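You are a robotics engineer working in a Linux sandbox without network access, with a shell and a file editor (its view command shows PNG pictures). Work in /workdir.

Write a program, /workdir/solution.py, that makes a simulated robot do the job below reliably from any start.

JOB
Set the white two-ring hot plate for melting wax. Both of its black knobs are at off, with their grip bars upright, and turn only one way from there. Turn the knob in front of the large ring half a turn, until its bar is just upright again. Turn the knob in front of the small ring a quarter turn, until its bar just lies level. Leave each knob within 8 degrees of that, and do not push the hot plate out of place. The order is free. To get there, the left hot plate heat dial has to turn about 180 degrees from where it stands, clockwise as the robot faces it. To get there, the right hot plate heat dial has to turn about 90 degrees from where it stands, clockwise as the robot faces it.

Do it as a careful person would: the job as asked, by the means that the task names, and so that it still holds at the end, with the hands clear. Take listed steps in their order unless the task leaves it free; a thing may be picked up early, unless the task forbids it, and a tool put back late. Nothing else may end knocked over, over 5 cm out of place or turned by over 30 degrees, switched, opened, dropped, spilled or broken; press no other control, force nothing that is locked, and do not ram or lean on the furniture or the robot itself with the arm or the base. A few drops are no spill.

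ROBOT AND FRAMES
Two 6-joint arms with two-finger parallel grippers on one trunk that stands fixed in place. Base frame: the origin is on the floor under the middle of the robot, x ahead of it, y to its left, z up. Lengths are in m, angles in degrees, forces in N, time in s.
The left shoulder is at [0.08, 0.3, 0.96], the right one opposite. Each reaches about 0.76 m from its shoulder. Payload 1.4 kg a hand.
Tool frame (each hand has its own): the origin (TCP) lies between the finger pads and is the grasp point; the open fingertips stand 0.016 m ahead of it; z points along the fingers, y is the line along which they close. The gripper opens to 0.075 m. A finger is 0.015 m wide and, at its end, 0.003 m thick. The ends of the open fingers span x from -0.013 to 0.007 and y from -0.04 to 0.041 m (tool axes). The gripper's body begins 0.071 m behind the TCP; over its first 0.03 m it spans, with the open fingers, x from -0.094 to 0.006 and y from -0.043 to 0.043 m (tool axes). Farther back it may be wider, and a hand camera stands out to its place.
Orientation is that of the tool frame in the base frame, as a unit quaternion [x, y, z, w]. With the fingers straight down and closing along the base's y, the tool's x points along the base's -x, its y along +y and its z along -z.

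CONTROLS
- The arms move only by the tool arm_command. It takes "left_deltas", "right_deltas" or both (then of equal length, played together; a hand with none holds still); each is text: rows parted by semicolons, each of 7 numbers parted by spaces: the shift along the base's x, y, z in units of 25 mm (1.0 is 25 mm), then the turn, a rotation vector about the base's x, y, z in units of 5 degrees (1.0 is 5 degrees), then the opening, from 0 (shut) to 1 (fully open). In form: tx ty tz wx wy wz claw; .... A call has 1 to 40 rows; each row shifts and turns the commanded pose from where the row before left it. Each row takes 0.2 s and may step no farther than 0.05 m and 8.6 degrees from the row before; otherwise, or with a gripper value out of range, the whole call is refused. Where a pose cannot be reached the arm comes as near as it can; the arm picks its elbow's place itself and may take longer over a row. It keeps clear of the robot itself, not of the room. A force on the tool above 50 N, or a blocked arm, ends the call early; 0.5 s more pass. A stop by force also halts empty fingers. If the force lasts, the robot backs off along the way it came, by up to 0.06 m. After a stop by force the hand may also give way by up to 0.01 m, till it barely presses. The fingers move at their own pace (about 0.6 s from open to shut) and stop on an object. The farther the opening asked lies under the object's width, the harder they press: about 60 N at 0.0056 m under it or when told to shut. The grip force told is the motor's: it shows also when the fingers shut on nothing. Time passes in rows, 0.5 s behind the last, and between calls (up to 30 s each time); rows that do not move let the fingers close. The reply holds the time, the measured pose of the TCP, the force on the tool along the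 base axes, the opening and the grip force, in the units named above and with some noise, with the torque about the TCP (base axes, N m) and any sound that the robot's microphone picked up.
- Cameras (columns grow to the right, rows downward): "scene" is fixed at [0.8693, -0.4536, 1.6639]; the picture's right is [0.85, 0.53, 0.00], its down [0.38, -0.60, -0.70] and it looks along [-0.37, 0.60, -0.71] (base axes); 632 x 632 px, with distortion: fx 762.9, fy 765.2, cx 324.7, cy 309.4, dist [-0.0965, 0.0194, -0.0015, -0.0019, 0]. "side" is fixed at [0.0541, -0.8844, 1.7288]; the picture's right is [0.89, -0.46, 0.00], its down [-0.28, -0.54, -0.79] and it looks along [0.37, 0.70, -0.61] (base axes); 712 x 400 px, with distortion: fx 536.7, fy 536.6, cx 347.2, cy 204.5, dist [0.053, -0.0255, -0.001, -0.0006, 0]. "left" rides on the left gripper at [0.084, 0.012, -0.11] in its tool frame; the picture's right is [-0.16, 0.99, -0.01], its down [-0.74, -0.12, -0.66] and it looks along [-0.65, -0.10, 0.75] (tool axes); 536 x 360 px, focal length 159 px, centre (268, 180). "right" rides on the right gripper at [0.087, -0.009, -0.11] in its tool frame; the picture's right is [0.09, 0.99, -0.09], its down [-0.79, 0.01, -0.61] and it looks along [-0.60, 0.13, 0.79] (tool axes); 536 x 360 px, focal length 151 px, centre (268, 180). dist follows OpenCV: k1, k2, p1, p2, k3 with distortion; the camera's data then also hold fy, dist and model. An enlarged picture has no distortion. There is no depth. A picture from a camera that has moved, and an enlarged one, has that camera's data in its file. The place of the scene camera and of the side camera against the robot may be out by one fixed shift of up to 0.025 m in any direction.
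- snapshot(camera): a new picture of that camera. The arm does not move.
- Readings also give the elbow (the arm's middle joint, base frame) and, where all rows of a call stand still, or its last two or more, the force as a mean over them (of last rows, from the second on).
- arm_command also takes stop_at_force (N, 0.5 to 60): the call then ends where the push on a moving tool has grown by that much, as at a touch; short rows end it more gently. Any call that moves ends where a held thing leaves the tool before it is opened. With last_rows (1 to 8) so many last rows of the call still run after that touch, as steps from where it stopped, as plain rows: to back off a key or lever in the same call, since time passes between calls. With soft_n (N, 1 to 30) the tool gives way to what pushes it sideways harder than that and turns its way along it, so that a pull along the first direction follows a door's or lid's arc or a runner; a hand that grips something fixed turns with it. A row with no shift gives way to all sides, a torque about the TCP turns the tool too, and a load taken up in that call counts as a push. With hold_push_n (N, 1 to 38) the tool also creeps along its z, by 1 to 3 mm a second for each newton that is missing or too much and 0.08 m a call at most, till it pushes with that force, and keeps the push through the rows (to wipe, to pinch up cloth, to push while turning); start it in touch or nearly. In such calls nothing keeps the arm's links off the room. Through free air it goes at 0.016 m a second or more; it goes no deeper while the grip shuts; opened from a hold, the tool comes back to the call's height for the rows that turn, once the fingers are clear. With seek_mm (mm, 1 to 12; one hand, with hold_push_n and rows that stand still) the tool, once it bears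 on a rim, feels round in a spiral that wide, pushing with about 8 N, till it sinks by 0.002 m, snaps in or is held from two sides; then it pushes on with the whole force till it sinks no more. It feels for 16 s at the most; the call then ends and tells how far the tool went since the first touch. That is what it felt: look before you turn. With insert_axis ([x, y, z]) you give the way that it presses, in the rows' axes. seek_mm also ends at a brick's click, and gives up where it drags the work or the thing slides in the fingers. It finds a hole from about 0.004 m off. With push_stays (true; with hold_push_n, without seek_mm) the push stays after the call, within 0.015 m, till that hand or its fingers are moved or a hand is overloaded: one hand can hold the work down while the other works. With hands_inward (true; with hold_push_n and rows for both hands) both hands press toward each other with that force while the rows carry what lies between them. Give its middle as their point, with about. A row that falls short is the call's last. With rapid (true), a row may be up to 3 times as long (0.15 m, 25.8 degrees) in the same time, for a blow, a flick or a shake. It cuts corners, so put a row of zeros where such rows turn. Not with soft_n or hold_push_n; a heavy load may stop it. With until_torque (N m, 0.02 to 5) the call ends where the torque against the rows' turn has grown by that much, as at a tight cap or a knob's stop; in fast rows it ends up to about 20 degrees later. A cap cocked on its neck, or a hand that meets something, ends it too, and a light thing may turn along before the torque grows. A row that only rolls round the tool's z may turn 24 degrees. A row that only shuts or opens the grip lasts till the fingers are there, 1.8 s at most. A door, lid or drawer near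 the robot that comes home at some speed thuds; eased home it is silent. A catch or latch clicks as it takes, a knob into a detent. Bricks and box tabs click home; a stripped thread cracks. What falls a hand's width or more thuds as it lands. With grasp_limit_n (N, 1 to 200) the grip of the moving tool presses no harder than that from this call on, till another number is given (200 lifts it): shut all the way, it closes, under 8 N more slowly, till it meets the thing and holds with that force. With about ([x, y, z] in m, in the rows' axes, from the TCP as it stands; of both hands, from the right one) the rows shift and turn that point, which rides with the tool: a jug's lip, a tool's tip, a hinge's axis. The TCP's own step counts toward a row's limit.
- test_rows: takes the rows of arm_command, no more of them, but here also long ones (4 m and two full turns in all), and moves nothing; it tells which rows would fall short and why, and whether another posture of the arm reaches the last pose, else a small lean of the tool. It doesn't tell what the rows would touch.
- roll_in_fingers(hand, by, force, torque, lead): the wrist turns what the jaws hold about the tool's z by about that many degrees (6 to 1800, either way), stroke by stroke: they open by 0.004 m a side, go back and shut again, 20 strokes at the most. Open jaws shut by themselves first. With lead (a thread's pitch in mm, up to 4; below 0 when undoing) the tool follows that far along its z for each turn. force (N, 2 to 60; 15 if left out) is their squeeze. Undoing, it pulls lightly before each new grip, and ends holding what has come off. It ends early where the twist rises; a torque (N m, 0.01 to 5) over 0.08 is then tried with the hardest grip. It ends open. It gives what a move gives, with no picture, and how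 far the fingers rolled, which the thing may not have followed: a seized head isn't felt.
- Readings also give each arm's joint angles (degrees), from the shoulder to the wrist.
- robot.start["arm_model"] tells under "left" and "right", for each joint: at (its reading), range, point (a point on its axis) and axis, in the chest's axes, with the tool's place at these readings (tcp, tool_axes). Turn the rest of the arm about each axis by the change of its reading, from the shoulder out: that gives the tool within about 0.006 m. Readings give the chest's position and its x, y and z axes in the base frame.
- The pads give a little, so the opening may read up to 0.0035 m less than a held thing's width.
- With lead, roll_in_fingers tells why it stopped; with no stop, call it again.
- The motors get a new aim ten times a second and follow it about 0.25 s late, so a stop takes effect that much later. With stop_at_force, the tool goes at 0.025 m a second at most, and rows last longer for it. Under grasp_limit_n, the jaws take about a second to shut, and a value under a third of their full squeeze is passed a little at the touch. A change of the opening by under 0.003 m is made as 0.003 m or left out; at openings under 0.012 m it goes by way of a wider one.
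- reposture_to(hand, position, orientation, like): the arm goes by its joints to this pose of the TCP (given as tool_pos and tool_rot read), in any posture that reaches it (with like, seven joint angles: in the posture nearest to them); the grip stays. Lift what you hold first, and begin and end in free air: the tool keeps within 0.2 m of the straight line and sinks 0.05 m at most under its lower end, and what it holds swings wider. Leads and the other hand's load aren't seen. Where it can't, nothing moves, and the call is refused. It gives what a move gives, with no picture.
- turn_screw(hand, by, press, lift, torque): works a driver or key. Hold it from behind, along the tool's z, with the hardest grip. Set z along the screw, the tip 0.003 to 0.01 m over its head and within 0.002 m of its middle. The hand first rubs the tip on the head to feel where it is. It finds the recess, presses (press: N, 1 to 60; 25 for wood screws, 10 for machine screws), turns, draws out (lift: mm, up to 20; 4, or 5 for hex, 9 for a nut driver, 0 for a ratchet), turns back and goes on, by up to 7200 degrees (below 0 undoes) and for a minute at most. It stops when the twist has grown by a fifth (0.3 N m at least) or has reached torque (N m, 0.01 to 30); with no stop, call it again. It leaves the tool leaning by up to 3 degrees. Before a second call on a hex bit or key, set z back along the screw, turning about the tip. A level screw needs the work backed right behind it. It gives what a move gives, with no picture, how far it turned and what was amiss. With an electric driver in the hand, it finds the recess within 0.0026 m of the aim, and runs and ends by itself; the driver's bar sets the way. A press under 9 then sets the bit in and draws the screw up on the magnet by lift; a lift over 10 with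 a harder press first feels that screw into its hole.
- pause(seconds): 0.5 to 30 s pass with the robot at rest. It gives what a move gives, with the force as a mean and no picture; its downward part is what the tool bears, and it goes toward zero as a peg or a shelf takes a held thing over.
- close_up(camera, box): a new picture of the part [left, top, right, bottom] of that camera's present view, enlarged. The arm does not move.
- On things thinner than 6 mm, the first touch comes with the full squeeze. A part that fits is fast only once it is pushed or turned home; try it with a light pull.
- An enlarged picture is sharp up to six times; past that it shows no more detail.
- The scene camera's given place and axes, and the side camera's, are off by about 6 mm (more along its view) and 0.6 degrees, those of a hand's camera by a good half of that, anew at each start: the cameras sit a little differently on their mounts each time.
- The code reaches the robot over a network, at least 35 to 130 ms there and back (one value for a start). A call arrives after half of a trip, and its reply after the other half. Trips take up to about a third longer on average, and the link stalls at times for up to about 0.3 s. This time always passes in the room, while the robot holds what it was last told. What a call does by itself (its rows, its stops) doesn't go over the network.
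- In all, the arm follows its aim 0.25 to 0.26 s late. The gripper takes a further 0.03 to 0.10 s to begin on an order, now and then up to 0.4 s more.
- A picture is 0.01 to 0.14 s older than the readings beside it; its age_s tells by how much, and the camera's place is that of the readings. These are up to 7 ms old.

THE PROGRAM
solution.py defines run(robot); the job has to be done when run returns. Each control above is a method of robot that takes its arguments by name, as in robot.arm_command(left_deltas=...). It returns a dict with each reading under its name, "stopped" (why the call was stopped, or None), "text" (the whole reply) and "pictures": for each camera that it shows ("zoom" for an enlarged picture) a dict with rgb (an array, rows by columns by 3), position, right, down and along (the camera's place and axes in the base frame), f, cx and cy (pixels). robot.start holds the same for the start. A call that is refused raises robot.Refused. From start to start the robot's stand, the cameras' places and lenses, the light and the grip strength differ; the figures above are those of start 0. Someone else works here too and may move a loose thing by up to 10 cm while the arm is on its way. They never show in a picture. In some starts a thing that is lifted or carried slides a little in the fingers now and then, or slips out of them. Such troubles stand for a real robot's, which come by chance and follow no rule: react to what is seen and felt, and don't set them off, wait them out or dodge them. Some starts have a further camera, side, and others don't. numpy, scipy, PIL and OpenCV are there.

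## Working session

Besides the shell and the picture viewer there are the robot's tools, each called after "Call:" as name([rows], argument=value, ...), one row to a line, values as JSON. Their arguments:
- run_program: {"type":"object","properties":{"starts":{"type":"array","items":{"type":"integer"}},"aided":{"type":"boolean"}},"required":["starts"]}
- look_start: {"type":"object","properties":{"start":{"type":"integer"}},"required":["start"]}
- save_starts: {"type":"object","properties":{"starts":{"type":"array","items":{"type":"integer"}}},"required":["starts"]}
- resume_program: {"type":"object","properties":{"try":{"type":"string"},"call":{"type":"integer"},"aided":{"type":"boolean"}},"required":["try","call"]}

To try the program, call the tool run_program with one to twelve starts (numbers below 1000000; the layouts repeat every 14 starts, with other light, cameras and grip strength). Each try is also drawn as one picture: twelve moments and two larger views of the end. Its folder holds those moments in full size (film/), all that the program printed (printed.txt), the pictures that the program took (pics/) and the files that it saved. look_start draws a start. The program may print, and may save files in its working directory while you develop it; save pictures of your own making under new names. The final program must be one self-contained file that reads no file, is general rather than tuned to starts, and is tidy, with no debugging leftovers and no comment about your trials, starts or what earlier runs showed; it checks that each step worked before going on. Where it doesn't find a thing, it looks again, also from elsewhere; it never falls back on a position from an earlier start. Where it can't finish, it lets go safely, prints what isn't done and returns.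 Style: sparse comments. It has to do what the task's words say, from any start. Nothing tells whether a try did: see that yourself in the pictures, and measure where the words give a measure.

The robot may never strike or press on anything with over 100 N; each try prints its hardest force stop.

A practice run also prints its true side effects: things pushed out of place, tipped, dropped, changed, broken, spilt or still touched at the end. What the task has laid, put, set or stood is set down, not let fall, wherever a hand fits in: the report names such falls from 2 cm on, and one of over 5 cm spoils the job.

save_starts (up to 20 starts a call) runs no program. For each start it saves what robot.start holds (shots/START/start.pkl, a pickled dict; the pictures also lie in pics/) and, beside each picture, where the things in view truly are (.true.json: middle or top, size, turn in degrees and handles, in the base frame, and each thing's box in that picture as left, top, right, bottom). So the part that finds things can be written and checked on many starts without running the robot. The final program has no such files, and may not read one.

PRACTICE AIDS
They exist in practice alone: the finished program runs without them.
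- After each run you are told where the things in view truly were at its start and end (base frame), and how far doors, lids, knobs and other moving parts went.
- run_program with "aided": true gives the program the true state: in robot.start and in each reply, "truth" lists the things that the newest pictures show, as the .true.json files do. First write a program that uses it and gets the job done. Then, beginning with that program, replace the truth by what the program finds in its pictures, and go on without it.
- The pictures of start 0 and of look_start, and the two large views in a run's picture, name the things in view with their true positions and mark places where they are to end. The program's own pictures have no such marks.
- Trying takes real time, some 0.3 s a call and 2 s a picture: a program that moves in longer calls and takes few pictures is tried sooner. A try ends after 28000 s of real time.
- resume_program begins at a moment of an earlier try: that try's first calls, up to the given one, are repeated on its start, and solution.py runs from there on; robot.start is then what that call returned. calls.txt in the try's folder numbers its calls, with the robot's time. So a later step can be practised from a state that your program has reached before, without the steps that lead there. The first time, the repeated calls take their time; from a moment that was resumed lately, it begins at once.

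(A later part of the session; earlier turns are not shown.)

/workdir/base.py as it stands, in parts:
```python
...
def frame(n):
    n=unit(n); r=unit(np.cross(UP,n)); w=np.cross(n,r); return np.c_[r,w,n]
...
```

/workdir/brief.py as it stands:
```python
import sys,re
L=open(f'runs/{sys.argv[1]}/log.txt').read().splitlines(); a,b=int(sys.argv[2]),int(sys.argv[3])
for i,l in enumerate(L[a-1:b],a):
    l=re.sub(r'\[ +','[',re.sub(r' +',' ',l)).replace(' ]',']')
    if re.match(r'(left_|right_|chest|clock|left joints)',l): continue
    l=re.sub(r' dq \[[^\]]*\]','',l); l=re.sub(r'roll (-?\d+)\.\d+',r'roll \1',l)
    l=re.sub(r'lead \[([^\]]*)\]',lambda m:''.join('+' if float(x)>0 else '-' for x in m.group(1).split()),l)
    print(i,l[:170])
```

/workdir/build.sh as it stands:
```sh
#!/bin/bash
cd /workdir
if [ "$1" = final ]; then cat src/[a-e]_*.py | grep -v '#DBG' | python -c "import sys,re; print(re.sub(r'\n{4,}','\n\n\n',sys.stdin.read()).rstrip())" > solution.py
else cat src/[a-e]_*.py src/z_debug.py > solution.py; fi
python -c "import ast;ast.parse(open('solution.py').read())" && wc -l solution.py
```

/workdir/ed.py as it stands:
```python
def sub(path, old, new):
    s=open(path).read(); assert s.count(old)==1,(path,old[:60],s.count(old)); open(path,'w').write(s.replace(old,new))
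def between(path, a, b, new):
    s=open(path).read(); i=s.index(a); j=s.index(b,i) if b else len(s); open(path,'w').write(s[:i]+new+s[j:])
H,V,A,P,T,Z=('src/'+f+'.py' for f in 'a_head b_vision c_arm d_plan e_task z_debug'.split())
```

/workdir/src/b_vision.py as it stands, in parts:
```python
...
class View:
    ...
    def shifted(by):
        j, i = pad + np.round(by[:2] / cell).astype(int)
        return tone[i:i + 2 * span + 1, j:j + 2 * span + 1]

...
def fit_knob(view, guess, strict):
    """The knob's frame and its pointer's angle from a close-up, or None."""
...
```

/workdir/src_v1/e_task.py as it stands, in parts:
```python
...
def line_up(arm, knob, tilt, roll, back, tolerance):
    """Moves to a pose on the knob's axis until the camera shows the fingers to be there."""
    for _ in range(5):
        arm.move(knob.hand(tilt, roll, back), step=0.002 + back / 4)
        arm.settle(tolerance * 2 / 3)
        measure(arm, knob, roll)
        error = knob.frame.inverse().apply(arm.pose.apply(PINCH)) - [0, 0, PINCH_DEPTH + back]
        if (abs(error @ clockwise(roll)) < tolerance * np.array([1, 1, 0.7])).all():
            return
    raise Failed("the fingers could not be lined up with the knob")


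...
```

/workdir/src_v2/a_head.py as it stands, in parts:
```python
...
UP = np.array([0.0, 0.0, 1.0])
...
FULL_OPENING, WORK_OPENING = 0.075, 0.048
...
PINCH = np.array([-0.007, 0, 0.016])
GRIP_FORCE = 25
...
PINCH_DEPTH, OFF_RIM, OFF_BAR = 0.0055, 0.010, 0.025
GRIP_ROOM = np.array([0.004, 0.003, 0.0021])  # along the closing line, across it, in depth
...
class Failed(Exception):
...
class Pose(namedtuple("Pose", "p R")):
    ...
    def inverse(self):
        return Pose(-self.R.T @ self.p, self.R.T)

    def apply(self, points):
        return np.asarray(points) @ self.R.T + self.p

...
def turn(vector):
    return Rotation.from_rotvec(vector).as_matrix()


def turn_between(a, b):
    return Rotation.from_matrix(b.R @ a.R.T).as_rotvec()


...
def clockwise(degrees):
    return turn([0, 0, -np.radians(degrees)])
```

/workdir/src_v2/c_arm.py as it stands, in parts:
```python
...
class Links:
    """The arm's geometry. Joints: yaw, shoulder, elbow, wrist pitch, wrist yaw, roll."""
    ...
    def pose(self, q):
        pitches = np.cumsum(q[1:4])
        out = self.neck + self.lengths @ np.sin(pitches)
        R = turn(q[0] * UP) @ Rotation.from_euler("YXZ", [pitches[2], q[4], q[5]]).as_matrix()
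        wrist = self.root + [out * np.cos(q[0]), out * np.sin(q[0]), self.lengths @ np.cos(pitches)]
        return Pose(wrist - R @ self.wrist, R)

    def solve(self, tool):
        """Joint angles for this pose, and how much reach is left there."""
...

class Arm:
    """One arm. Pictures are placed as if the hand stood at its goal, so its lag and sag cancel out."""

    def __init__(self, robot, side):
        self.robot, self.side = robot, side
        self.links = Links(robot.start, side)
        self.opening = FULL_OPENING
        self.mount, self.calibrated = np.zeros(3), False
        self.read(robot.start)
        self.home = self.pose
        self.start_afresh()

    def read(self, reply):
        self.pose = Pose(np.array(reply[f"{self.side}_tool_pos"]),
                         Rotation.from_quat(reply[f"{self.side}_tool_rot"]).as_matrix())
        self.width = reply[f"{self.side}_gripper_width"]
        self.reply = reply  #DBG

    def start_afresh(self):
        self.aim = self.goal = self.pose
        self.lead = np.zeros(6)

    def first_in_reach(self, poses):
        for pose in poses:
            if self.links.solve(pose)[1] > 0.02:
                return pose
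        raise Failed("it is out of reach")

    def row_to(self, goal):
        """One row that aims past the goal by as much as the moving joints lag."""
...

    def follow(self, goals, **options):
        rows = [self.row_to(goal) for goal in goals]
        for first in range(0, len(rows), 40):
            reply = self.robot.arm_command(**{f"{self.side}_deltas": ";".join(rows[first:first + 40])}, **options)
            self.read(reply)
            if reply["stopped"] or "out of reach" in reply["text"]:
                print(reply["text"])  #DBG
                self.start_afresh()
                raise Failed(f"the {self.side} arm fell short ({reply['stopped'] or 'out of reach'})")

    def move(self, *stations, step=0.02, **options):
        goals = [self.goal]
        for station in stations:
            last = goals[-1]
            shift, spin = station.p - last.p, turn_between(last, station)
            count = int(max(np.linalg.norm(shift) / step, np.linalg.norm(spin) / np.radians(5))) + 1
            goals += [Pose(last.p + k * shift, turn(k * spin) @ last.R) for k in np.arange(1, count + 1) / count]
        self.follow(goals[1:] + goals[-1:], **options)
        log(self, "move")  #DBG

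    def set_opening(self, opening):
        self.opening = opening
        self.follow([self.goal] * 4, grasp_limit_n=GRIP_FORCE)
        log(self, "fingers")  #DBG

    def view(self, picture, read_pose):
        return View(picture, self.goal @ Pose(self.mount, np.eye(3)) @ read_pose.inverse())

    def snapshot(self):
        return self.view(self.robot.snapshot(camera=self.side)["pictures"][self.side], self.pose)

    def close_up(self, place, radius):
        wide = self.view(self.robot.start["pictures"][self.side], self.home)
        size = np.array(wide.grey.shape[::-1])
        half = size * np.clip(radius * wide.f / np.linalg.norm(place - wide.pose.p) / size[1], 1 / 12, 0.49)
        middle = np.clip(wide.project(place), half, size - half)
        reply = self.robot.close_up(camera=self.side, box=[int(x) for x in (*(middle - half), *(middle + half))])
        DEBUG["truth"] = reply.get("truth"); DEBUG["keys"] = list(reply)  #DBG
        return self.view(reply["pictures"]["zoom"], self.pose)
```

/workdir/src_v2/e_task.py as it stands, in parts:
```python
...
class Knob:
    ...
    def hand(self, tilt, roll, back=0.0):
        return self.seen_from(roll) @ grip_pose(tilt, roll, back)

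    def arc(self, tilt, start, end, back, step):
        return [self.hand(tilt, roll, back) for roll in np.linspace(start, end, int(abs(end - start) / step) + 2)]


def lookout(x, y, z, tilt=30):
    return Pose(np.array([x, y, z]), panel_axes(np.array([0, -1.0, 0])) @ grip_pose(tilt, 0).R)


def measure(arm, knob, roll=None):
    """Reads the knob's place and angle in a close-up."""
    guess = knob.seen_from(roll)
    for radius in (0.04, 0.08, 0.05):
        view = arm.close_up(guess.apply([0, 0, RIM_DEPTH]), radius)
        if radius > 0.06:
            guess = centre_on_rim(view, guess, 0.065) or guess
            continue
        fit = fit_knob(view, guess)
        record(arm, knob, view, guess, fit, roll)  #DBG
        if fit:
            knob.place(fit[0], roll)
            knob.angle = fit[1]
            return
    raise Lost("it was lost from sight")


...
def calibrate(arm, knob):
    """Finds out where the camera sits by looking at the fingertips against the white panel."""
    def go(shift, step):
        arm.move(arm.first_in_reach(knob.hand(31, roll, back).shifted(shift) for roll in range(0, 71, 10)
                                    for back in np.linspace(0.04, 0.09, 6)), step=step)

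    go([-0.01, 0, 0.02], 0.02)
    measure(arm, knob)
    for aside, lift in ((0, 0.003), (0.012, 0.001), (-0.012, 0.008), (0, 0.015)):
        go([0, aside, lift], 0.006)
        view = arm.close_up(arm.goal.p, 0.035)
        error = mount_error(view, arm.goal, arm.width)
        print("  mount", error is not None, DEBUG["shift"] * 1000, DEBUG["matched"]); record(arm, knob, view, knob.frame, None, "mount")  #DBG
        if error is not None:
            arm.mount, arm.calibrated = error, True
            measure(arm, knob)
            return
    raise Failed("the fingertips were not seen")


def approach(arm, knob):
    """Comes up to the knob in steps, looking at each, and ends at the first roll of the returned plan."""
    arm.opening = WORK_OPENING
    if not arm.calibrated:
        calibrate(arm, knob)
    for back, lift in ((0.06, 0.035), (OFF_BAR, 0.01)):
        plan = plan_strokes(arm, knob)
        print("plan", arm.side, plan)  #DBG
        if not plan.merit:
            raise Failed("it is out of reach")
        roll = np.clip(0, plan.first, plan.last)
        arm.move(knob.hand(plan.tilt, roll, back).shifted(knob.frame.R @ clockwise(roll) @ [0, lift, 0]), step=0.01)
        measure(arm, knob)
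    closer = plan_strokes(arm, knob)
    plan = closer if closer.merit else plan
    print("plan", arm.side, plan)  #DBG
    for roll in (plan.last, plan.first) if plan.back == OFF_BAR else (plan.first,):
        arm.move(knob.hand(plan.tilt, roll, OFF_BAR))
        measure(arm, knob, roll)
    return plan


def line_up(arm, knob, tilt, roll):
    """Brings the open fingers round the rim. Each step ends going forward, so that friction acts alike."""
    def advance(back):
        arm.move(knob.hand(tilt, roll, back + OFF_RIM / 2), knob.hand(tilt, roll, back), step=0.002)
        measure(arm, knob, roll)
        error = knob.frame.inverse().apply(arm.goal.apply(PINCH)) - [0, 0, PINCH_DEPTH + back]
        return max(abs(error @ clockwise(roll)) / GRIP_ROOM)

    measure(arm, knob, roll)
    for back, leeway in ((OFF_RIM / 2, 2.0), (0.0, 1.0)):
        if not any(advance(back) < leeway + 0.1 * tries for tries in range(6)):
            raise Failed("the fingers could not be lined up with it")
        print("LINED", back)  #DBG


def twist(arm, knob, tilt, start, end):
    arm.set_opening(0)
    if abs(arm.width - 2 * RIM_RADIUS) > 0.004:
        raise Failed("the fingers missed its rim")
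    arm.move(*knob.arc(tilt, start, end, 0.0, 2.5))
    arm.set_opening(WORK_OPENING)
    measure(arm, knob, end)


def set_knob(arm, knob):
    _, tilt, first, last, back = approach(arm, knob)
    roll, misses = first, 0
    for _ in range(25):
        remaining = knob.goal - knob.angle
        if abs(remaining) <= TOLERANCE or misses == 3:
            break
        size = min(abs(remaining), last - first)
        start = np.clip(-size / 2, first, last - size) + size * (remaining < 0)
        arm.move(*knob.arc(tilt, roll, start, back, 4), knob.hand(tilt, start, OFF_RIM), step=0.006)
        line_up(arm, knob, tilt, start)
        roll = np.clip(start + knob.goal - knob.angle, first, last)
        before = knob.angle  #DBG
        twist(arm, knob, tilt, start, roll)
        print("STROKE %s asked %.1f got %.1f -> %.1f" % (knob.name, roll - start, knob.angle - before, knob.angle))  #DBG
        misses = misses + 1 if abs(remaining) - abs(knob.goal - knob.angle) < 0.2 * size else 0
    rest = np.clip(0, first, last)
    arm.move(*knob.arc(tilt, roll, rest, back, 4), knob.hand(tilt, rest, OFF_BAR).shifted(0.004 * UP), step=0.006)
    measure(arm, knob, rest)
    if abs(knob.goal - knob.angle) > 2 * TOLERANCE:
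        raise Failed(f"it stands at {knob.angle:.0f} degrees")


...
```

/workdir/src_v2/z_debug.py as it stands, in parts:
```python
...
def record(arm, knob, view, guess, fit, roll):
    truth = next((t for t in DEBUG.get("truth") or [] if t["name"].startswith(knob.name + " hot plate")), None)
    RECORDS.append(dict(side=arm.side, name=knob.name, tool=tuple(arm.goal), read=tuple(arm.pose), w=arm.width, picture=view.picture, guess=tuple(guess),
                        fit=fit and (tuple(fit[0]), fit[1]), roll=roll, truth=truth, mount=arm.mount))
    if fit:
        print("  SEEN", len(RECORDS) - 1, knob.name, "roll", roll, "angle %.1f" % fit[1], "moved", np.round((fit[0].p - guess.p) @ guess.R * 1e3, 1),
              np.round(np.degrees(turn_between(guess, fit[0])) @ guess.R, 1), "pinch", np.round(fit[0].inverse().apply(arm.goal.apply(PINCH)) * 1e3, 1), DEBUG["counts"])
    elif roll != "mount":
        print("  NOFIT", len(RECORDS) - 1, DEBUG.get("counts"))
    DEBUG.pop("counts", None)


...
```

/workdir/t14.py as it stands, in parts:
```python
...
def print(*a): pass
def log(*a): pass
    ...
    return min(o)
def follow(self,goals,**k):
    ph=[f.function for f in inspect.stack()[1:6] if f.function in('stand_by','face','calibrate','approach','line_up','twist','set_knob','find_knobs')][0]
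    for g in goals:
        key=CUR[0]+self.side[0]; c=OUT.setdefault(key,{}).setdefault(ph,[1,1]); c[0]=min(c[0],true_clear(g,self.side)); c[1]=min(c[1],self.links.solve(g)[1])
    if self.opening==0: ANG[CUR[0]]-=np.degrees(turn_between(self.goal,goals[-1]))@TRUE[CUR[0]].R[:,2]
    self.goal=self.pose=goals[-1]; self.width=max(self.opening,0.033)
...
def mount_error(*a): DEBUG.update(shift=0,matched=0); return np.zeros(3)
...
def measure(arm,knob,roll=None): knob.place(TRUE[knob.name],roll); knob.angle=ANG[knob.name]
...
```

```bash
cd /workdir && python - <<'E'
from ed import *
between(A,'class Arm:','    def first_in_reach','''class Arm:
    def __init__(self, robot, side):
        self.robot, self.side = robot, side
        self.links = Links(robot.start, side)
        self.opening = FULL_OPENING
        self.mount, self.calibrated = np.zeros(3), False
        self.read(robot.start)
        self.home = self.aim = self.goal = self.pose
        self.lead = np.zeros(6)

    def read(self, reply):
        self.pose = Pose(np.array(reply[f"{self.side}_tool_pos"]),
                         Rotation.from_quat(reply[f"{self.side}_tool_rot"]).as_matrix())
        self.width = reply[f"{self.side}_gripper_width"]
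        self.reply = reply  #DBG

    def settle(self):
        """Counts the next move from where the hand has come to rest, so that its sag cancels out."""
        self.aim = self.pose @ self.goal.inverse() @ self.aim
        self.goal = self.pose

''')
between(A,'    def follow','    def close_up','''    def follow(self, goals, **options):
        rows = [self.row_to(goal) for goal in goals]
        for first in range(0, len(rows), 40):
            reply = self.robot.arm_command(**{f"{self.side}_deltas": ";".join(rows[first:first + 40])}, **options)
            self.read(reply)
            if reply["stopped"] or "out of reach" in reply["text"]: print(reply["text"].splitlines()[0], reply["stopped"], [l for l in reply["text"].splitlines() if "reach" in l])  #DBG
            if reply["stopped"]:
                self.settle()
                raise Failed(f"the {self.side} arm was stopped ({reply['stopped']})")

    def move(self, *stations, step=0.02):
        goals = [self.goal]
        for station in stations:
            last = goals[-1]
            shift, spin = station.p - last.p, turn_between(last, station)
            count = int(max(np.linalg.norm(shift) / step, np.linalg.norm(spin) / np.radians(5))) + 1
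            goals += [Pose(last.p + k * shift, turn(k * spin) @ last.R) for k in np.arange(1, count + 1) / count]
        self.follow(goals[1:] + goals[-1:])
        log(self, "move")  #DBG
        if self.opening:
            self.settle()
        if np.linalg.norm(self.pose.p - goals[-1].p) > 0.03:
            raise Failed(f"the {self.side} arm fell short")

    def set_opening(self, opening):
        self.opening = opening
        self.follow([self.goal] * 4, grasp_limit_n=GRIP_FORCE)
        log(self, "fingers")  #DBG

    def view(self, picture, taken_at):
        return View(picture, self.pose @ Pose(self.mount, np.eye(3)) @ taken_at.inverse())

    def snapshot(self):
        return self.view(self.robot.snapshot(camera=self.side)["pictures"][self.side], self.pose)

''')
sub(T,'fit = fit_knob(view, guess)','fit = fit_knob(view, guess, strict=roll is not None)')
sub(T,'''        view = arm.close_up(arm.goal.p, 0.035)
        error = mount_error(view, arm.goal, arm.width)''','''        view = arm.close_up(arm.pose.p, 0.035)
        error = mount_error(view, arm.pose, arm.width)''')
between(T,'    for roll in (plan.last, plan.first) if plan.back','def twist','''    roll = np.clip(0, plan.first, plan.last)
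    arm.move(knob.hand(plan.tilt, roll, OFF_BAR))
    measure(arm, knob, roll)
    arm.move(*knob.arc(plan.tilt, roll, plan.last, plan.back, 4), step=0.006)
    measure(arm, knob, plan.last)
    return plan


def line_up(arm, knob, tilt, roll):
    """Brings the open fingers round the rim. Each step ends going forward, so that friction acts alike."""
    def error(back):
        return (knob.frame.inverse().apply(arm.pose.apply(PINCH)) - [0, 0, PINCH_DEPTH + back]) @ clockwise(roll)

    def advance(back):
        # Near full stretch the hand goes farther than it is told.
        short = error(back)[2] * np.interp(arm.links.solve(knob.hand(tilt, roll))[1], (0.005, 0.03), (0.4, 0))
        arm.move(*(knob.hand(tilt, roll, back + short + run_up) for run_up in (OFF_RIM / 2, 0)), step=0.002)
        measure(arm, knob, roll)
        return max(abs(error(back)) / GRIP_ROOM)

    measure(arm, knob, roll)
    for back, leeway in ((OFF_RIM / 2, 2.0), (0.0, 1.0)):
        if not any(advance(back) < leeway + 0.1 * tries for tries in range(6)):
            raise Failed("the fingers could not be lined up with it")
        print("LINED", back)  #DBG


''')
sub(T,'"""Comes up to the knob in steps, looking at each, and ends at the first roll of the returned plan."""','"""Comes up to the knob in steps, looking at each, and ends at the last roll of the returned plan."""')
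sub(T,'roll, misses = first, 0','roll, misses = last, 0')
sub(Z,'tool=tuple(arm.goal), read','tool=tuple(arm.pose), read')
sub(Z,'apply(arm.goal.apply(PINCH))','apply(arm.pose.apply(PINCH))')
E
./build.sh; python t14.py | head -8; python brief.py 015_start70 1 70
```

```text
762 solution.py
0 0.03 leftl 180 stand_ 4/31 find_k 159/139 face 75/20 calibr 18/20 approa 2/14 set_kn 4/14 line_u 3/6 twist 12/5
0 0.03 rightl 90 stand_ 100/20 find_k 159/139 face 75/20
0 0.03 rightr 90 stand_ 51/30 face 89/20 calibr 57/19 approa 33/15 set_kn 33/15 line_u 48/7 twist 35/7
0 0.02 leftl 180 stand_ 11/29 find_k 155/139 face 75/27 calibr 20/20 approa 4/13 set_kn 4/13 line_u 8/5 twist 8/4
0 0.02 rightl 90 stand_ 100/27 find_k 155/139 face 75/27
0 0.02 rightr 90 stand_ 56/32 face 89/27 calibr 61/20 approa 34/17 set_kn 34/17 line_u 62/9 twist 37/8
0 0.01 leftl 180 stand_ 15/29 find_k 151/139 face 75/25 calibr 30/26 approa 4/13 set_kn 4/11 line_u 6/6 twist 6/5
0 0.01 rightl 90 stand_ 101/25 find_k 151/139 face 75/25
1  move t4.4 p [0.4184 0.2205 1.0925] err [-1.6 0.5 2.5] [-0.5 -0. -0.2] --+--- F [1.8, 0.3, 1.1] [-0.01, 0.04, -0.07] w 0.0749 0.1
2  move t5.5 p [0.4184 0.2205 1.0925] err [-1.6 0.5 2.5] [-0.5 -0. -0.2] --+--- F [1.6, 0.5, 1.1] [0.01, 0.04, -0.04] w 0.0749 0.1
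3 look [array([0.7504, 0.2006, 0.9294]), array([0.7504, -0.0292, 0.9197])]
4  move t10.0 p [0.5773 -0.0088 1.0382] err [1.3 -0.2 -1.8] [-0.1 0.3 0.1] -+-+-- F [4.5, -3.8, 2.2] [0.04, 0.07, 0.05] w 0.0749 0.0
5  SEEN 0 right roll None angle -0.8 moved [-0.4 18.4 5.5] [-1.3 -6.6 0.8] pinch [-4.3 64.3 173.3] (32, 23, 31, 8)
6  move t13.4 p [0.6107 0.2017 1.0406] err [0.3 1.1 0.6] [-0.1 0.3 -0.1] +-+-++ F [5.7, -1.8, 1.5] [0.0, 0.05, 0.04] w 0.0749 0.0
7  SEEN 1 left roll None angle -1.2 moved [3.2 10.5 -21.7] [-1. -6.4 1.4] pinch [12.3 70.6 162.9] (41, 23, 31, 8)
8 gap [array([0.2282, 0.0021, 0.0017]), array([0.2282, 0.0044, 0.001])]
9  move t15.9 p [0.6643 0.2086 0.9764] err [0.4 0.8 -1.9] [0.2 0.5 -0.1] ++-+++ F [-6.6, -0.1, -2.0] [0.0, -0.03, 0.06] w 0.0481 0.0
10  SEEN 2 left roll None angle -0.5 moved [-0.4 6.1 2.7] [-0.6 -0.1 0.6] pinch [1.8 10.5 96.7] (44, 23, 31, 8)
11  move t17.5 p [0.6632 0.209 0.9638] err [0.1 -0.6 -7.1] [-0. 0.6 -0.] +++-+- F [1.6, -0.2, 0.7] [0.06, 0.03, -0.03] w 0.0481 0.0
12  mount True [-1.9632 -1.539 -2.8803] [1. 1.]
13  SEEN 4 left roll None angle -0.6 moved [-0.2 8.5 3.5] [0.1 0.2 -0.2] pinch [-0.1 -5.5 92.7] (45, 23, 31, 8)
14 plan left Plan(merit=0.001993306796769928, tilt=20, first=45, last=80, back=0.01)
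15  move t21.2 p [0.6911 0.1836 0.9876] err [-1.4 1. -4.5] [0.2 0.9 -0.2] -++--+ F [-0.1, 1.6, 1.0] [-0.06, 0.05, -0.02] w 0.0481 0.1
16  SEEN 5 left roll None angle -0.2 moved [4.3 -2.1 -7.] [0.9 -0.3 -0.5] pinch [20.7 28.1 71.9] (40, 23, 21, 8)
17 plan left Plan(merit=0.0017156947434932783, tilt=20, first=50, last=80, back=0.01)
18  move t23.6 p [0.7303 0.192 0.9617] err [0.1 0.4 -0.9] [-0.1 0.1 0.] ++--++ F [-8.3, 2.4, 0.1] [0.01, 0.01, 0.06] w 0.0481 0.0
19  SEEN 6 left roll None angle -0.0 moved [-4.2 -3.2 0.6] [-1.3 0.1 -0.2] pinch [11.7 9. 30.1] (42, 22, 20, 8)
20 plan left Plan(merit=0.0017156947434932783, tilt=20, first=50, last=80, back=0.01)
21  move t25.1 p [0.7278 0.2045 0.9471] err [-1.5 1. -7.2] [0.4 0.8 0.2] +-+-++ F [-2.8, 1.1, -1.2] [0.0, 0.05, 0.05] w 0.0481 0.0
22  SEEN 7 left roll 50 angle 0.6 moved [1. 7.6 -0.2] [0.7 -0.4 0.5] pinch [-0.9 -7.2 30.8] (31, 21, 12, 8)
23  move t27.4 p [0.7453 0.2006 0.9556] err [-0.1 -0.3 -2.4] [0.3 0.4 0.1] ++-++- F [-5.9, 0.6, 0.5] [0.03, -0.06, 0.05] w 0.0481 0.0
24  SEEN 8 left roll 50 angle 0.8 moved [-1.4 -5.1 0.2] [-0.4 -0.1 0.] pinch [1.5 5. 15.3] (32, 23, 20, 6)
25  move t29.7 p [0.7503 0.2016 0.9513] err [1. -0.3 -0.9] [0.2 0.2 0.2] ++-+++ F [-14.7, 4.3, 0.2] [0.0, -0.13, 0.04] w 0.0481 0.2
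26  SEEN 9 left roll 50 angle 0.4 moved [-1.2 -0.3 2.9] [-0.3 0.3 -0.1] pinch [1.1 0.3 7.6] (31, 23, 21, 6)
27 LINED 0.005
28  move t31.9 p [0.7515 0.2044 0.947] err [0.1 1.7 -4.6] [0.3 0.6 0.2] ++-+-+ F [-8.2, 1.8, 0.1] [-0.06, -0.09, 0.0] w 0.0481 0.1
29  SEEN 10 left roll 50 angle 1.3 moved [0.7 4.7 2.1] [1.2 0.1 0.1] pinch [-0.8 -4.7 3.5] (27, 23, 19, 4)
30  move t34.8 p [0.7503 0.2031 0.9546] err [0.1 1. -1.6] [0.2 0.4 0.1] ++-+-+ F [-8.5, 2.4, -0.8] [0.01, -0.11, 0.0] w 0.0481 0.0
31  SEEN 11 left roll 50 angle 0.7 moved [3. -4.3 -3.6] [-1.1 -0.3 -0.2] pinch [-3. 4.1 9.2] (30, 23, 21, 6)
32  move t37.1 p [0.7522 0.2002 0.95] err [-0.4 1.3 -1.7] [-0.1 0.1 -0.1] ++-+++ F [-8.4, 2.7, 0.7] [-0.01, -0.1, 0.04] w 0.0481 0.0
33  SEEN 12 left roll 50 angle 0.3 moved [0.3 1. 1.2] [-0.3 0.3 -0.1] pinch [-0.3 -1. 4.3] (30, 23, 22, 6)
34 LINED 0.0
35  fingers t39.7 p [0.7523 0.201 0.9514] err [-0.3 2.1 -0.3] [0.6 0.5 -0.1] ++-+++ F [-9.2, 2.9, 0.1] [0.01, 0.11, 0.0] w 0.033 23.6
36  move t43.3 p [0.7556 0.1983 0.949] err [3.8 -0.5 -4.5] [-0.9 0.3 -1.7] --+--+ F [10.9, -1.2, -1.6] [-0.06, 0.04, -0.05] w 0.0328 21.0
37  fingers t45.8 p [0.7564 0.199 0.9483] err [4.6 0.2 -5.2] [-1. 0.5 -1.8] --+--+ F [-0.7, 0.1, 0.0] [-0.01, -0.01, -0.01] w 0.0476 0.1
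38  SEEN 13 left roll 80 angle 25.1 moved [1.3 0.4 0.4] [1.2 1.7 -1.] pinch [-1.4 -0.3 5.1] (25, 23, 9, 4)
39 STROKE left asked 30.0 got 24.8 -> 25.1
40  move t49.3 p [0.7416 0.1986 0.9492] err [-0.1 -0.1 -5.3] [0.4 0.6 -0.2] ++-++- F [-6.5, 0.4, -0.8] [0.05, -0.06, 0.02] w 0.0476 0.1
41  SEEN 14 left roll 50 angle 25.5 moved [-3.1 1.8 -1.7] [-0.7 -1.5 1.2] pinch [3.5 -2.1 17.1] (35, 23, 21, 6)
42  move t51.7 p [0.7498 0.2018 0.9545] err [0.8 -0.1 -0.8] [0.2 0.2 0.2] ++-++- F [-8.5, 1.9, -1.5] [0.0, -0.06, 0.04] w 0.0476 0.1
43  SEEN 15 left roll 50 angle 26.2 moved [-0.7 -3.3 1.9] [-0.5 -0.4 0.1] pinch [0.8 3.2 8.6] (33, 23, 21, 6)
44 LINED 0.005
45  move t53.9 p [0.7519 0.2028 0.9495] err [0.4 0.4 -2.2] [0.1 -0. 0.] ++-++- F [-10.9, 2.3, -1.0] [-0.03, -0.08, 0.06] w 0.0476 0.1
46  SEEN 16 left roll 50 angle 26.1 moved [-0.1 1.7 0.4] [-0.2 0.2 -0.1] pinch [0.1 -1.7 5.1] (32, 23, 22, 6)
47 LINED 0.0
48  fingers t56.5 p [0.7533 0.2038 0.9502] err [1.8 1.4 -1.5] [0.2 -0.3 0.1] ++-++- F [-4.9, 1.3, 0.6] [0.05, 0.06, -0.02] w 0.0333 22.7
49  move t60.1 p [0.7552 0.1986 0.9494] err [3.8 1.1 -4.7] [-1. 0.9 -1.9] --+--+ F [9.9, 0.0, -0.9] [-0.05, 0.14, -0.03] w 0.033 22.3
60 left hand out of reach, approached as far as the arm can: row 1 (row 1: the arm can't take that pose from this posture; short by 0.0 m and 3.0 degrees)
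```

```bash
cd /workdir && python - <<'E'
from ed import *
sub(T,'''    arm.move(knob.hand(plan.tilt, roll, OFF_BAR))
    measure(arm, knob, roll)
    arm.move(*knob.arc(plan.tilt, roll, plan.last, plan.back, 4), step=0.006)
''','''    arm.move(knob.hand(plan.tilt, roll, plan.back), step=0.004)
    measure(arm, knob, roll)
    arm.move(*knob.arc(plan.tilt, roll, plan.last, plan.back), step=0.006)
''')
between(T,'    def arc(','def lookout','''    def arc(self, tilt, start, end, back=0.0):
        """Poses round the knob's axis. An arm that draws back sags, so the free hand is carried higher."""
        step, lift = (4, 0.003) if back else (2.5, 0)
        rolls = np.linspace(start, end, int(abs(end - start) / step) + 2)
        return [self.hand(tilt, roll, back).shifted(lift * UP) for roll in rolls]


''')
sub(T,'knob.arc(tilt, start, end, 0.0, 2.5)','knob.arc(tilt, start, end)')
sub(T,'knob.arc(tilt, roll, start, back, 4)','knob.arc(tilt, roll, start, back)')
sub(T,'knob.arc(tilt, roll, rest, back, 4)','knob.arc(tilt, roll, rest, back)')
E
./build.sh; python t14.py
```

```text
765 solution.py
0 0.03 leftl 180 stand_ 4/31 find_k 159/139 face 75/20 calibr 18/20 approa 3/14 set_kn 4/14 line_u 3/6 twist 12/5
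0 0.03 rightl 90 stand_ 100/20 find_k 159/139 face 75/20
0 0.03 rightr 90 stand_ 51/30 face 89/20 calibr 57/19 approa 36/14 set_kn 35/14 line_u 48/7 twist 35/7
0 0.02 leftl 180 stand_ 11/29 find_k 155/139 face 75/27 calibr 20/20 approa 4/12 set_kn 4/12 line_u 8/5 twist 8/4
0 0.02 rightl 90 stand_ 100/27 find_k 155/139 face 75/27
0 0.02 rightr 90 stand_ 56/32 face 89/27 calibr 61/20 approa 37/16 set_kn 37/16 line_u 62/9 twist 37/8
0 0.01 leftl 180 stand_ 15/29 find_k 151/139 face 75/25 calibr 30/26 approa 4/13 set_kn 4/11 line_u 6/6 twist 6/5
0 0.01 rightl 90 stand_ 101/25 find_k 151/139 face 75/25
0 0.01 rightr 90 stand_ 54/32 face 89/26 calibr 64/22 approa 37/16 set_kn 37/16 line_u 66/9 twist 37/9
0 0 leftl 180 stand_ 17/31 find_k 148/139 face 75/23 calibr 33/20 approa 4/15 set_kn 4/14 line_u 10/8 twist 9/7
0 0 rightl 90 stand_ 102/23 find_k 148/139 face 75/23
0 0 rightr 90 stand_ 47/35 face 89/25 calibr 66/23 approa 39/19 set_kn 39/19 line_u 72/13 twist 40/12
10 0.015 leftl 180 stand_ 22/34 find_k 136/139 face 71/32 calibr 29/35 approa 10/26 set_kn 9/20 line_u 13/13 twist 12/11
10 0.015 rightl 90 stand_ 27/33 find_k 136/139 face 71/32 approa 22/29 set_kn 19/14 line_u 19/25 twist 17/10
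10 0 leftl 180 stand_ 28/39 find_k 136/139 face 71/42 calibr 29/48 approa 23/31 set_kn 18/25 line_u 17/24 twist 16/16
10 0 rightl 90 stand_ 29/36 find_k 136/139 face 71/42 approa 24/31 set_kn 21/17 line_u 21/35 twist 19/13
9 0 leftl 180 stand_ 34/41 find_k 147/139 face 82/48 calibr 28/64 approa 31/34 set_kn 25/24 line_u 24/30 twist 24/18
9 0 rightl 90 stand_ 51/35 find_k 147/139 face 82/48 approa 48/30 set_kn 41/17 line_u 40/58 twist 40/13
4 0 leftl 180 stand_ 37/48 find_k 138/139 face 73/48 calibr 28/70 approa 32/40 set_kn 26/33 line_u 24/35 twist 24/26
4 0 rightl 90 stand_ 31/35 find_k 138/139 face 73/48 approa 26/31 set_kn 23/18 line_u 22/45 twist 21/15
7 0 leftl 180 stand_ 37/102 find_k 149/139 face 84/106 calibr 29/129 approa 32/99 set_kn 26/92 line_u 25/95 twist 25/86
7 0 rightl 90 stand_ 47/49 find_k 149/139 face 84/106 approa 44/29 set_kn 36/17 line_u 36/49 twist 37/14
1 0 leftl 180 stand_ 36/64 find_k 133/139 face 68/125 calibr 28/86 approa 31/56 set_kn 25/50 line_u 23/42 twist 23/41
1 0 rightl 90 stand_ 35/44 find_k 133/139 face 68/125 approa 30/33 set_kn 25/19 line_u 24/40 twist 23/16
```

Call:
run_program(starts=[84,98], aided=true)

```text
start 84: the program ran to its end; ended at 245 s after 166 calls; force stops 0; side effects: none; picture: runs/016_start84/film.png
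truly, at the start (base frame, m): left hot plate heat dial middle [0.756, 0.195, 0.955], turned to 210.0 degrees (shut 210.0, open 0.0); right hot plate heat dial middle [0.732, -0.033, 0.955], turned to 210.0 degrees (shut 210.0, open 0.0); trivet middle [0.499, -0.165, 0.92], turned -135.0 degrees; kettle base cord middle [0.578, 0.35, 0.942]; kettle base middle [0.563, 0.163, 0.923], turned -96.0 degrees; kettle switch middle [0.383, -0.625, 0.933], turned to -0.0 degrees (shut 0.0, open 14.0); kettle base plug middle [0.588, 0.402, 1.061], turned -6.0 degrees; kettle middle [0.481, -0.612, 1.009], turned -96.0 degrees; kitchen scale tare button middle [0.667, -0.318, 0.93], slid to -0.0 (shut 0.0, open 0.002); kettle lid middle [0.485, -0.584, 1.11], turned to -0.0 degrees (shut 0.0, open 82.0); left glassware cupboard door middle [0.404, -0.334, 0.492], turned to 0.0 degrees (shut 0.0, open 94.0); top craft drawer unit drawer middle [0.649, 0.106, 0.777], slid to 0.0 (shut 0.0, open 0.475); cockle shell middle [0.649, -0.576, 0.923], turned -80.0 degrees
truly, at the end (base frame, m): left hot plate heat dial middle [0.756, 0.195, 0.955], turned to 31.4 degrees (shut 210.0, open 0.0); right hot plate heat dial middle [0.732, -0.033, 0.955], turned to 119.9 degrees (shut 210.0, open 0.0); trivet middle [0.499, -0.165, 0.92], turned -135.0 degrees; kettle base middle [0.563, 0.163, 0.923], turned -96.0 degrees; kettle base plug middle [0.588, 0.402, 1.061], turned -6.0 degrees; kettle base cord middle [0.578, 0.35, 0.942]; kitchen scale tare button middle [0.667, -0.318, 0.93], slid to -0.0 (shut 0.0, open 0.002); kettle lid middle [0.485, -0.584, 1.11], turned to -0.0 degrees (shut 0.0, open 82.0); kitchen scale middle [0.758, -0.272, 0.92], turned -96.0 degrees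; kettle middle [0.481, -0.612, 1.009], turned -96.0 degrees; scallop shell middle [0.663, -0.513, 0.921], turned -92.0 degrees; top craft drawer unit drawer middle [0.649, 0.106, 0.777], slid to 0.0 (shut 0.0, open 0.475); kettle switch middle [0.383, -0.625, 0.933], turned to -0.0 degrees (shut 0.0, open 14.0); cube of soft wax middle [0.784, -0.406, 0.924]
truly, parts that move: left hot plate heat dial turns from 210 (shut) to 0 (open) degrees: 210 at the start, 31.4 to 210 on the way, 31.4 at the end; right hot plate heat dial turns from 210 (shut) to 0 (open) degrees: 210 at the start, 119.9 to 210 on the way, 119.9 at the end; kettle switch turns from 0 (shut) to 14 (open) degrees: -0 at the start, -0 to -0 on the way, -0 at the end; kitchen scale tare button slides from 0 (shut) to 2 (open) mm: -0 at the start, -0 to -0 on the way, -0 at the end; kettle lid turns from 0 (shut) to 82 (open) degrees: -0 at the start, -0 to -0 on the way, -0 at the end; left glassware cupboard door turns from 0 (shut) to 94 (open) degrees: 0 at the start, 0 to 0 on the way, 0 at the end; top craft drawer unit drawer slides from 0 (shut) to 475 (open) mm: 0 at the start, 0 to 0 on the way, 0 at the end; second craft drawer unit drawer slides from 0 (shut) to 475 (open) mm: 0 at the start, 0 to 0 on the way, 0 at the end
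The left knob is turned by 178 degrees.
The right knob is turned by 91 degrees.

start 98: the program ran to its end; ended at 249 s after 168 calls; force stops 0; side effects: none; picture: runs/016_start98/film.png
truly, at the start (base frame, m): left hot plate heat dial middle [0.756, 0.195, 0.955], turned to 210.0 degrees (shut 210.0, open 0.0); right hot plate heat dial middle [0.732, -0.033, 0.955], turned to 210.0 degrees (shut 210.0, open 0.0); trivet middle [0.499, -0.165, 0.92], turned -135.0 degrees; kettle base cord middle [0.578, 0.35, 0.942]; kettle base middle [0.563, 0.163, 0.923], turned -96.0 degrees; kettle base plug middle [0.588, 0.402, 1.061], turned -6.0 degrees; kettle middle [0.481, -0.612, 1.009], turned -96.0 degrees; kitchen scale tare button middle [0.667, -0.318, 0.93], slid to -0.0 (shut 0.0, open 0.002); kettle lid middle [0.485, -0.584, 1.11], turned to -0.0 degrees (shut 0.0, open 82.0); left glassware cupboard door middle [0.404, -0.334, 0.492], turned to 0.0 degrees (shut 0.0, open 94.0); top craft drawer unit drawer middle [0.649, 0.106, 0.777], slid to 0.0 (shut 0.0, open 0.475); scallop shell middle [0.663, -0.513, 0.921], turned -92.0 degrees; cockle shell middle [0.649, -0.576, 0.923], turned -80.0 degrees
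truly, at the end (base frame, m): left hot plate heat dial middle [0.756, 0.195, 0.955], turned to 31.0 degrees (shut 210.0, open 0.0); right hot plate heat dial middle [0.732, -0.033, 0.955], turned to 120.1 degrees (shut 210.0, open 0.0); trivet middle [0.499, -0.165, 0.92], turned -135.0 degrees; kettle base middle [0.562, 0.164, 0.923], turned -96.0 degrees; kettle base plug middle [0.588, 0.402, 1.061], turned -6.0 degrees; kettle base cord middle [0.577, 0.351, 0.942]; kitchen scale tare button middle [0.667, -0.318, 0.93], slid to -0.0 (shut 0.0, open 0.002); kettle lid middle [0.485, -0.584, 1.11], turned to -0.0 degrees (shut 0.0, open 82.0); kitchen scale middle [0.758, -0.272, 0.92], turned -96.0 degrees; kettle middle [0.481, -0.612, 1.009], turned -96.0 degrees; top craft drawer unit drawer middle [0.649, 0.106, 0.777], slid to 0.0 (shut 0.0, open 0.475); scallop shell middle [0.663, -0.513, 0.921], turned -92.0 degrees; cube of soft wax middle [0.784, -0.406, 0.924]
truly, parts that move: left hot plate heat dial turns from 210 (shut) to 0 (open) degrees: 210 at the start, 31 to 210 on the way, 31 at the end; right hot plate heat dial turns from 210 (shut) to 0 (open) degrees: 210 at the start, 120.1 to 210 on the way, 120.1 at the end; kitchen scale tare button slides from 0 (shut) to 2 (open) mm: -0 at the start, -0 to -0 on the way, -0 at the end; kettle lid turns from 0 (shut) to 82 (open) degrees: -0 at the start, -0 to -0 on the way, -0 at the end; left glassware cupboard door turns from 0 (shut) to 94 (open) degrees: 0 at the start, 0 to 0 on the way, 0 at the end; top craft drawer unit drawer slides from 0 (shut) to 475 (open) mm: 0 at the start, 0 to 0 on the way, 0 at the end; second craft drawer unit drawer slides from 0 (shut) to 475 (open) mm: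 0 at the start, 0 to 0 on the way, 0 at the end; desk fan speed dial turns from 0 (shut) to 120 (open) degrees: 0 at the start, 0 to 0 on the way, 0 at the end
The left knob is turned by 179 degrees.
The right knob is turned by 90 degrees.
```

```bash
cd /workdir && python brief.py 016_start98 9 75; grep -h -E "STROKE|reach" runs/016_*/log.txt | cut -c1-200
```

```text
9  move t15.1 p [0.6612 0.204 0.9826] err [1.7 -1.6 -2.2] [-0.1 0.2 0.1] ++-+++ F [-14.9, 1.5, -3.9] [-0.06, -0.09, 0.13] w 0.048 0.1
10  SEEN 2 left roll None angle -0.6 moved [-0.8 3.6 1.5] [-0.5 0.1 0.3] pinch [3.2 11.4 95.8] (43, 23, 31, 8)
11  move t16.6 p [0.6586 0.2076 0.9717] err [-0.8 0.3 -2.8] [0. 0.4 0.1] +-+-++ F [7.5, -1.3, 0.7] [0.02, 0.04, 0.05] w 0.048 0.0
12  mount True [0.0525 2.1182 3.6267] [0.96 0.84]
13  SEEN 4 left roll None angle -0.4 moved [-2. -1.1 -2.2] [-0.1 0. 0.1] pinch [1.8 0.8 98.6] (45, 23, 31, 8)
14 plan left Plan(merit=0.001993306796769928, tilt=20, first=45, last=80, back=0.01)
15  move t20.1 p [0.6913 0.1826 0.9871] err [-1.4 0.8 2.] [-0.2 -0.1 -0.3] -++--+ F [-2.0, 1.8, 1.4] [-0.04, 0.05, -0.02] w 0.048 0.0
16  SEEN 5 left roll None angle -0.1 moved [3.1 -0.3 -4.7] [0.6 -0.5 -0.7] pinch [21.3 27.6 71.7] (39, 23, 23, 8)
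17 plan left Plan(merit=0.001993306796769928, tilt=20, first=45, last=80, back=0.01)
18  move t22.4 p [0.7297 0.1926 0.961] err [1. -0.1 2.6] [0. -0.2 -0.3] ++-+++ F [-10.5, 3.0, -0.7] [-0.04, -0.05, 0.05] w 0.048 0.0
19  SEEN 6 left roll None angle 0.2 moved [-4.1 1.5 -0.] [-0.6 0.3 0.] pinch [11.1 8. 30.3] (33, 21, 21, 8)
20 plan left Plan(merit=0.0017156947434932783, tilt=20, first=50, last=80, back=0.01)
21  move t24.6 p [0.7427 0.2013 0.9482] err [-0.9 -0.8 -2.1] [0. 0.4 -0.2] ++-+-+ F [-9.2, 3.2, 0.1] [-0.03, 0.01, -0.01] w 0.048 0.1
22  SEEN 7 left roll 50 angle 0.2 moved [-0.6 0.6 0.9] [0.2 0.3 0.1] pinch [1.5 -2.9 14.9] (26, 23, 22, 6)
23  move t27.5 p [0.7434 0.202 0.9579] err [0.4 -0.9 3.4] [-0.5 -0.4 -0.7] --+--+ F [3.1, -1.0, -1.2] [-0.06, 0.01, 0.01] w 0.0482 0.1
24  SEEN 8 left roll 80 angle -1.3 moved [2.2 0.5 1.6] [1.4 0.4 -1.5] pinch [-1.4 6.3 14.7] (31, 23, 1, 4)
25  move t30.5 p [0.7434 0.2043 0.9464] err [0.7 1.8 -3.8] [0.5 0.2 0.6] +++-+- F [-3.3, 0.4, 0.9] [0.07, -0.03, -0.01] w 0.048 0.0
26  SEEN 9 left roll 50 angle -0.0 moved [0.7 -0.3 -1.] [-1.8 -0.6 1.5] pinch [-2.7 -4. 15.2] (26, 23, 18, 6)
27  move t32.8 p [0.7469 0.2013 0.9545] err [0.1 -0.3 4.4] [-0.2 -0.4 0.1] ++-++- F [-8.9, 2.5, -0.6] [0.02, -0.1, 0.0] w 0.048 0.1
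28  SEEN 10 left roll 50 angle 0.6 moved [-0.8 1.2 0.7] [0.2 -0.2 0.1] pinch [1.1 3.3 12.6] (26, 23, 22, 6)
29 LINED 0.005
30  move t34.9 p [0.751 0.2026 0.9493] err [0.5 0.5 -1.1] [0.1 0.3 0.1] ++-+++ F [-7.5, 1.8, -0.2] [-0.06, -0.03, 0.03] w 0.048 0.2
31  SEEN 11 left roll 50 angle 0.5 moved [-1.6 1.5 2.6] [0.4 0.4 0.] pinch [0.9 -2.6 5.] (24, 23, 22, 4)
32 LINED 0.0
33  fingers t37.3 p [0.7537 0.2031 0.9507] err [2.7 0.5 1.4] [0.2 -0.8 -0.1] ++-+++ F [-8.2, 2.0, -0.4] [0.14, -0.22, 0.15] w 0.0333 23.7
34  move t40.9 p [0.7566 0.1983 0.9484] err [5.5 -1.5 -1.7] [-1.6 -0.1 -2.4] --+--+ F [8.8, -0.7, -0.3] [-0.02, 0.08, 0.09] w 0.0332 23.4
35  fingers t42.5 p [0.7519 0.1995 0.9505] err [0.8 -0.3 0.4] [-0.3 -0.2 -0.3] --+--+ F [6.3, -0.9, -1.1] [-0.04, 0.03, -0.03] w 0.0482 0.1
36  SEEN 12 left roll 80 angle 25.9 moved [3. 0.1 -5.3] [0.9 -0.2 -0.7] pinch [-2.6 0.7 10.] (29, 23, 10, 4)
37 STROKE left asked 30.0 got 25.4 -> 25.9
38  move t45.8 p [0.7416 0.2036 0.9514] err [0.3 -1. -1.9] [-0.3 -0.1 -0.1] +-+-+- F [2.1, -0.9, -0.6] [0.06, 0.01, 0.03] w 0.0482 0.0
39  SEEN 13 left roll 50 angle 29.2 moved [2.7 -2.2 -3.1] [-1.8 -0.4 0.6] pinch [-1.5 -0.1 17.9] (30, 23, 22, 6)
40  move t47.7 p [0.7455 0.202 0.9516] err [-0.3 0.4 0.5] [0.1 0. -0.1] ++-++- F [-8.3, 2.6, 0.5] [0.05, -0.04, 0.03] w 0.0482 0.0
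41  SEEN 14 left roll 50 angle 28.8 moved [-0.3 0.2 0.2] [0.8 0. 0.1] pinch [-0. 0.4 13.8] (26, 23, 22, 6)
42 LINED 0.005
43  move t49.5 p [0.7506 0.2014 0.95] err [0.3 0. 0.2] [0. 0.2 0.2] ++-++- F [-8.9, 2.1, -0.4] [0.0, -0.03, -0.01] w 0.0482 0.0
44  SEEN 15 left roll 50 angle 29.2 moved [-0.8 1.6 1.6] [-0.5 0.1 -0.1] pinch [0.7 -1.5 6.9] (27, 23, 22, 6)
45 LINED 0.0
46  fingers t52.2 p [0.7517 0.202 0.9508] err [1.1 0.6 0.8] [-0.1 -0.5 0.2] ++-++- F [-2.9, 0.4, -0.4] [0.02, -0.03, 0.03] w 0.0329 22.4
47  move t55.8 p [0.7546 0.1973 0.9494] err [-1.4 0.8 0.1] [-1.6 -0.1 0.2] --+--+ F [0.0, 1.0, -0.6] [-0.11, -0.32, 0.03] w 0.0328 22.4
48  fingers t57.4 p [0.7543 0.198 0.9504] err [-1.7 1.5 1.1] [-0.2 0.3 0.] --+--+ F [-1.4, 1.1, -0.7] [-0.08, 0.05, -0.03] w 0.0477 0.0
49  SEEN 16 left roll 80 angle 54.4 moved [0.2 0.1 0.1] [2.1 -0.4 -0.6] pinch [-1.5 0.8 7.5] (26, 23, 10, 1)
50 STROKE left asked 30.0 got 25.1 -> 54.4
51  move t60.6 p [0.7424 0.2028 0.9542] err [-0.1 -0.5 1.9] [0. -0.3 -0.2] +-+-+- F [10.1, -4.4, 0.5] [0.08, 0.05, 0.03] w 0.0477 0.1
52  SEEN 17 left roll 50 angle 57.5 moved [1. -1.8 -1.6] [-2.2 -0.1 0.6] pinch [-0.4 3.1 17.6] (30, 23, 22, 4)
53  move t62.7 p [0.7449 0.2018 0.9494] err [-1. -0.1 -1.6] [0.2 -0. -0.1] ++-++- F [-8.9, 2.2, -0.2] [0.03, -0.01, 0.04] w 0.0477 0.0
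54  SEEN 18 left roll 50 angle 57.4 moved [0.1 -0.4 -0.7] [-0.1 0.5 -0.] pinch [0.1 -1.4 14.6] (30, 23, 22, 4)
55 LINED 0.005
56  move t64.5 p [0.7519 0.2019 0.9517] err [1.4 0.8 2.2] [-0.2 0. 0.4] ++-+-- F [-7.7, 2.1, -0.3] [0.02, -0.04, 0.02] w 0.0477 0.1
57  SEEN 19 left roll 50 angle 56.5 moved [-3.1 3.6 4.8] [0.9 0.3 0.1] pinch [2. -1.1 3.6] (30, 23, 22, 2)
58 LINED 0.0
59  fingers t67.0 p [0.7541 0.2035 0.9512] err [2.2 1.6 -0.5] [-0.1 -0.7 0.4] ++-+-- F [1.1, -0.4, 0.7] [0.0, -0.14, 0.07] w 0.0335 24.1
60  move t70.6 p [0.7583 0.1979 0.9473] err [2.4 1.7 -1.8] [-0.6 -0.1 -1.3] -++--+ F [3.9, 0.1, 1.8] [-0.05, -0.06, -0.07] w 0.0335 24.2 heard: click
61  fingers t72.2 p [0.7545 0.1955 0.9446] err [-1.4 -0.7 -4.5] [0.2 0.1 -0.5] -++--+ F [-3.7, 1.5, 1.4] [-0.04, 0.0, -0.05] w 0.0484 0.0
62  SEEN 20 left roll 80 angle 84.5 moved [-0.2 -0.8 -0.3] [0.5 -0.8 -0.8] pinch [1.3 -3.8 6.1] (30, 23, 9, 4)
63 STROKE left asked 30.0 got 27.9 -> 84.5
64  move t75.4 p [0.7406 0.2055 0.9556] err [-0.2 -0.2 0.8] [-0.1 -0.2 -0.2] +-+-+- F [10.7, -3.5, 1.6] [0.07, 0.07, 0.07] w 0.0484 0.0
65  SEEN 21 left roll 50 angle 86.1 moved [3.1 -3.4 -3.6] [-1. 0.3 0.7] pinch [-2.8 3.9 19.5] (29, 23, 22, 4)
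66  move t77.7 p [0.7438 0.203 0.9494] err [-0.9 1. -1.5] [0.3 0.2 0.2] ++-+-- F [-7.7, 2.2, -0.2] [0.0, -0.02, -0.02] w 0.0484 0.0
67  SEEN 22 left roll 50 angle 86.1 moved [2. -0.2 -0.6] [-0.3 -0.1 -0.1] pinch [-3. -1.7 15.3] (29, 23, 22, 4)
68  move t79.8 p [0.7473 0.1998 0.9524] err [0.7 0. 2.] [-0.4 -0.1 -0.2] ++-++- F [-8.8, 2.1, 0.4] [0.02, -0.05, 0.01] w 0.0484 0.1
69  SEEN 23 left roll 50 angle 85.8 moved [0.1 0.9 0.8] [0.3 0.1 0.] pinch [-0.2 1.3 11.4] (27, 23, 22, 4)
70 LINED 0.005
71  move t81.7 p [0.7504 0.1999 0.9463] err [-0.1 0.7 -4.] [0.3 0.1 -0.1] ++-+-+ F [-9.2, 2.1, -0.3] [-0.05, -0.08, 0.03] w 0.0484 0.2
72  SEEN 24 left roll 50 angle 86.2 moved [-0.6 0.9 1.4] [-0.3 -0.1 -0.1] pinch [-0.1 -4.9 5.7] (28, 23, 19, 2)
73  move t84.1 p [0.7522 0.2003 0.9528] err [0.6 0.7 1.7] [-0.2 -0. 0.4] ++-++- F [-14.1, 4.4, -0.9] [0.01, -0.12, 0.01] w 0.0484 0.1
74  SEEN 25 left roll 50 angle 85.8 moved [-1.7 1.5 1.9] [0.5 0.5 0.1] pinch [0.9 0.4 3.5] (29, 23, 22, 4)
75 LINED 0.0
STROKE left asked 30.0 got 23.7 -> 26.3
STROKE left asked 30.0 got 25.2 -> 54.5
STROKE left asked 30.0 got 24.6 -> 81.6
STROKE left asked 30.0 got 26.4 -> 110.2
STROKE left asked 30.0 got 26.5 -> 138.3
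STROKE left asked 30.0 got 25.4 -> 165.7
STROKE left asked 12.5 got 10.1 -> 177.6
STROKE right asked 30.0 got 30.3 -> 30.7
STROKE right asked 30.0 got 30.1 -> 60.9
STROKE right asked 28.8 got 28.4 -> 89.6
STROKE left asked 30.0 got 25.4 -> 25.9
STROKE left asked 30.0 got 25.1 -> 54.4
STROKE left asked 30.0 got 27.9 -> 84.5
STROKE left asked 30.0 got 27.1 -> 112.9
STROKE left asked 30.0 got 24.7 -> 139.2
STROKE left asked 30.0 got 27.9 -> 168.4
STROKE left asked 11.1 got 9.9 -> 178.8
STROKE right asked 30.0 got 30.2 -> 30.2
STROKE right asked 30.0 got 30.8 -> 60.7
STROKE right asked 29.6 got 29.3 -> 89.8
```

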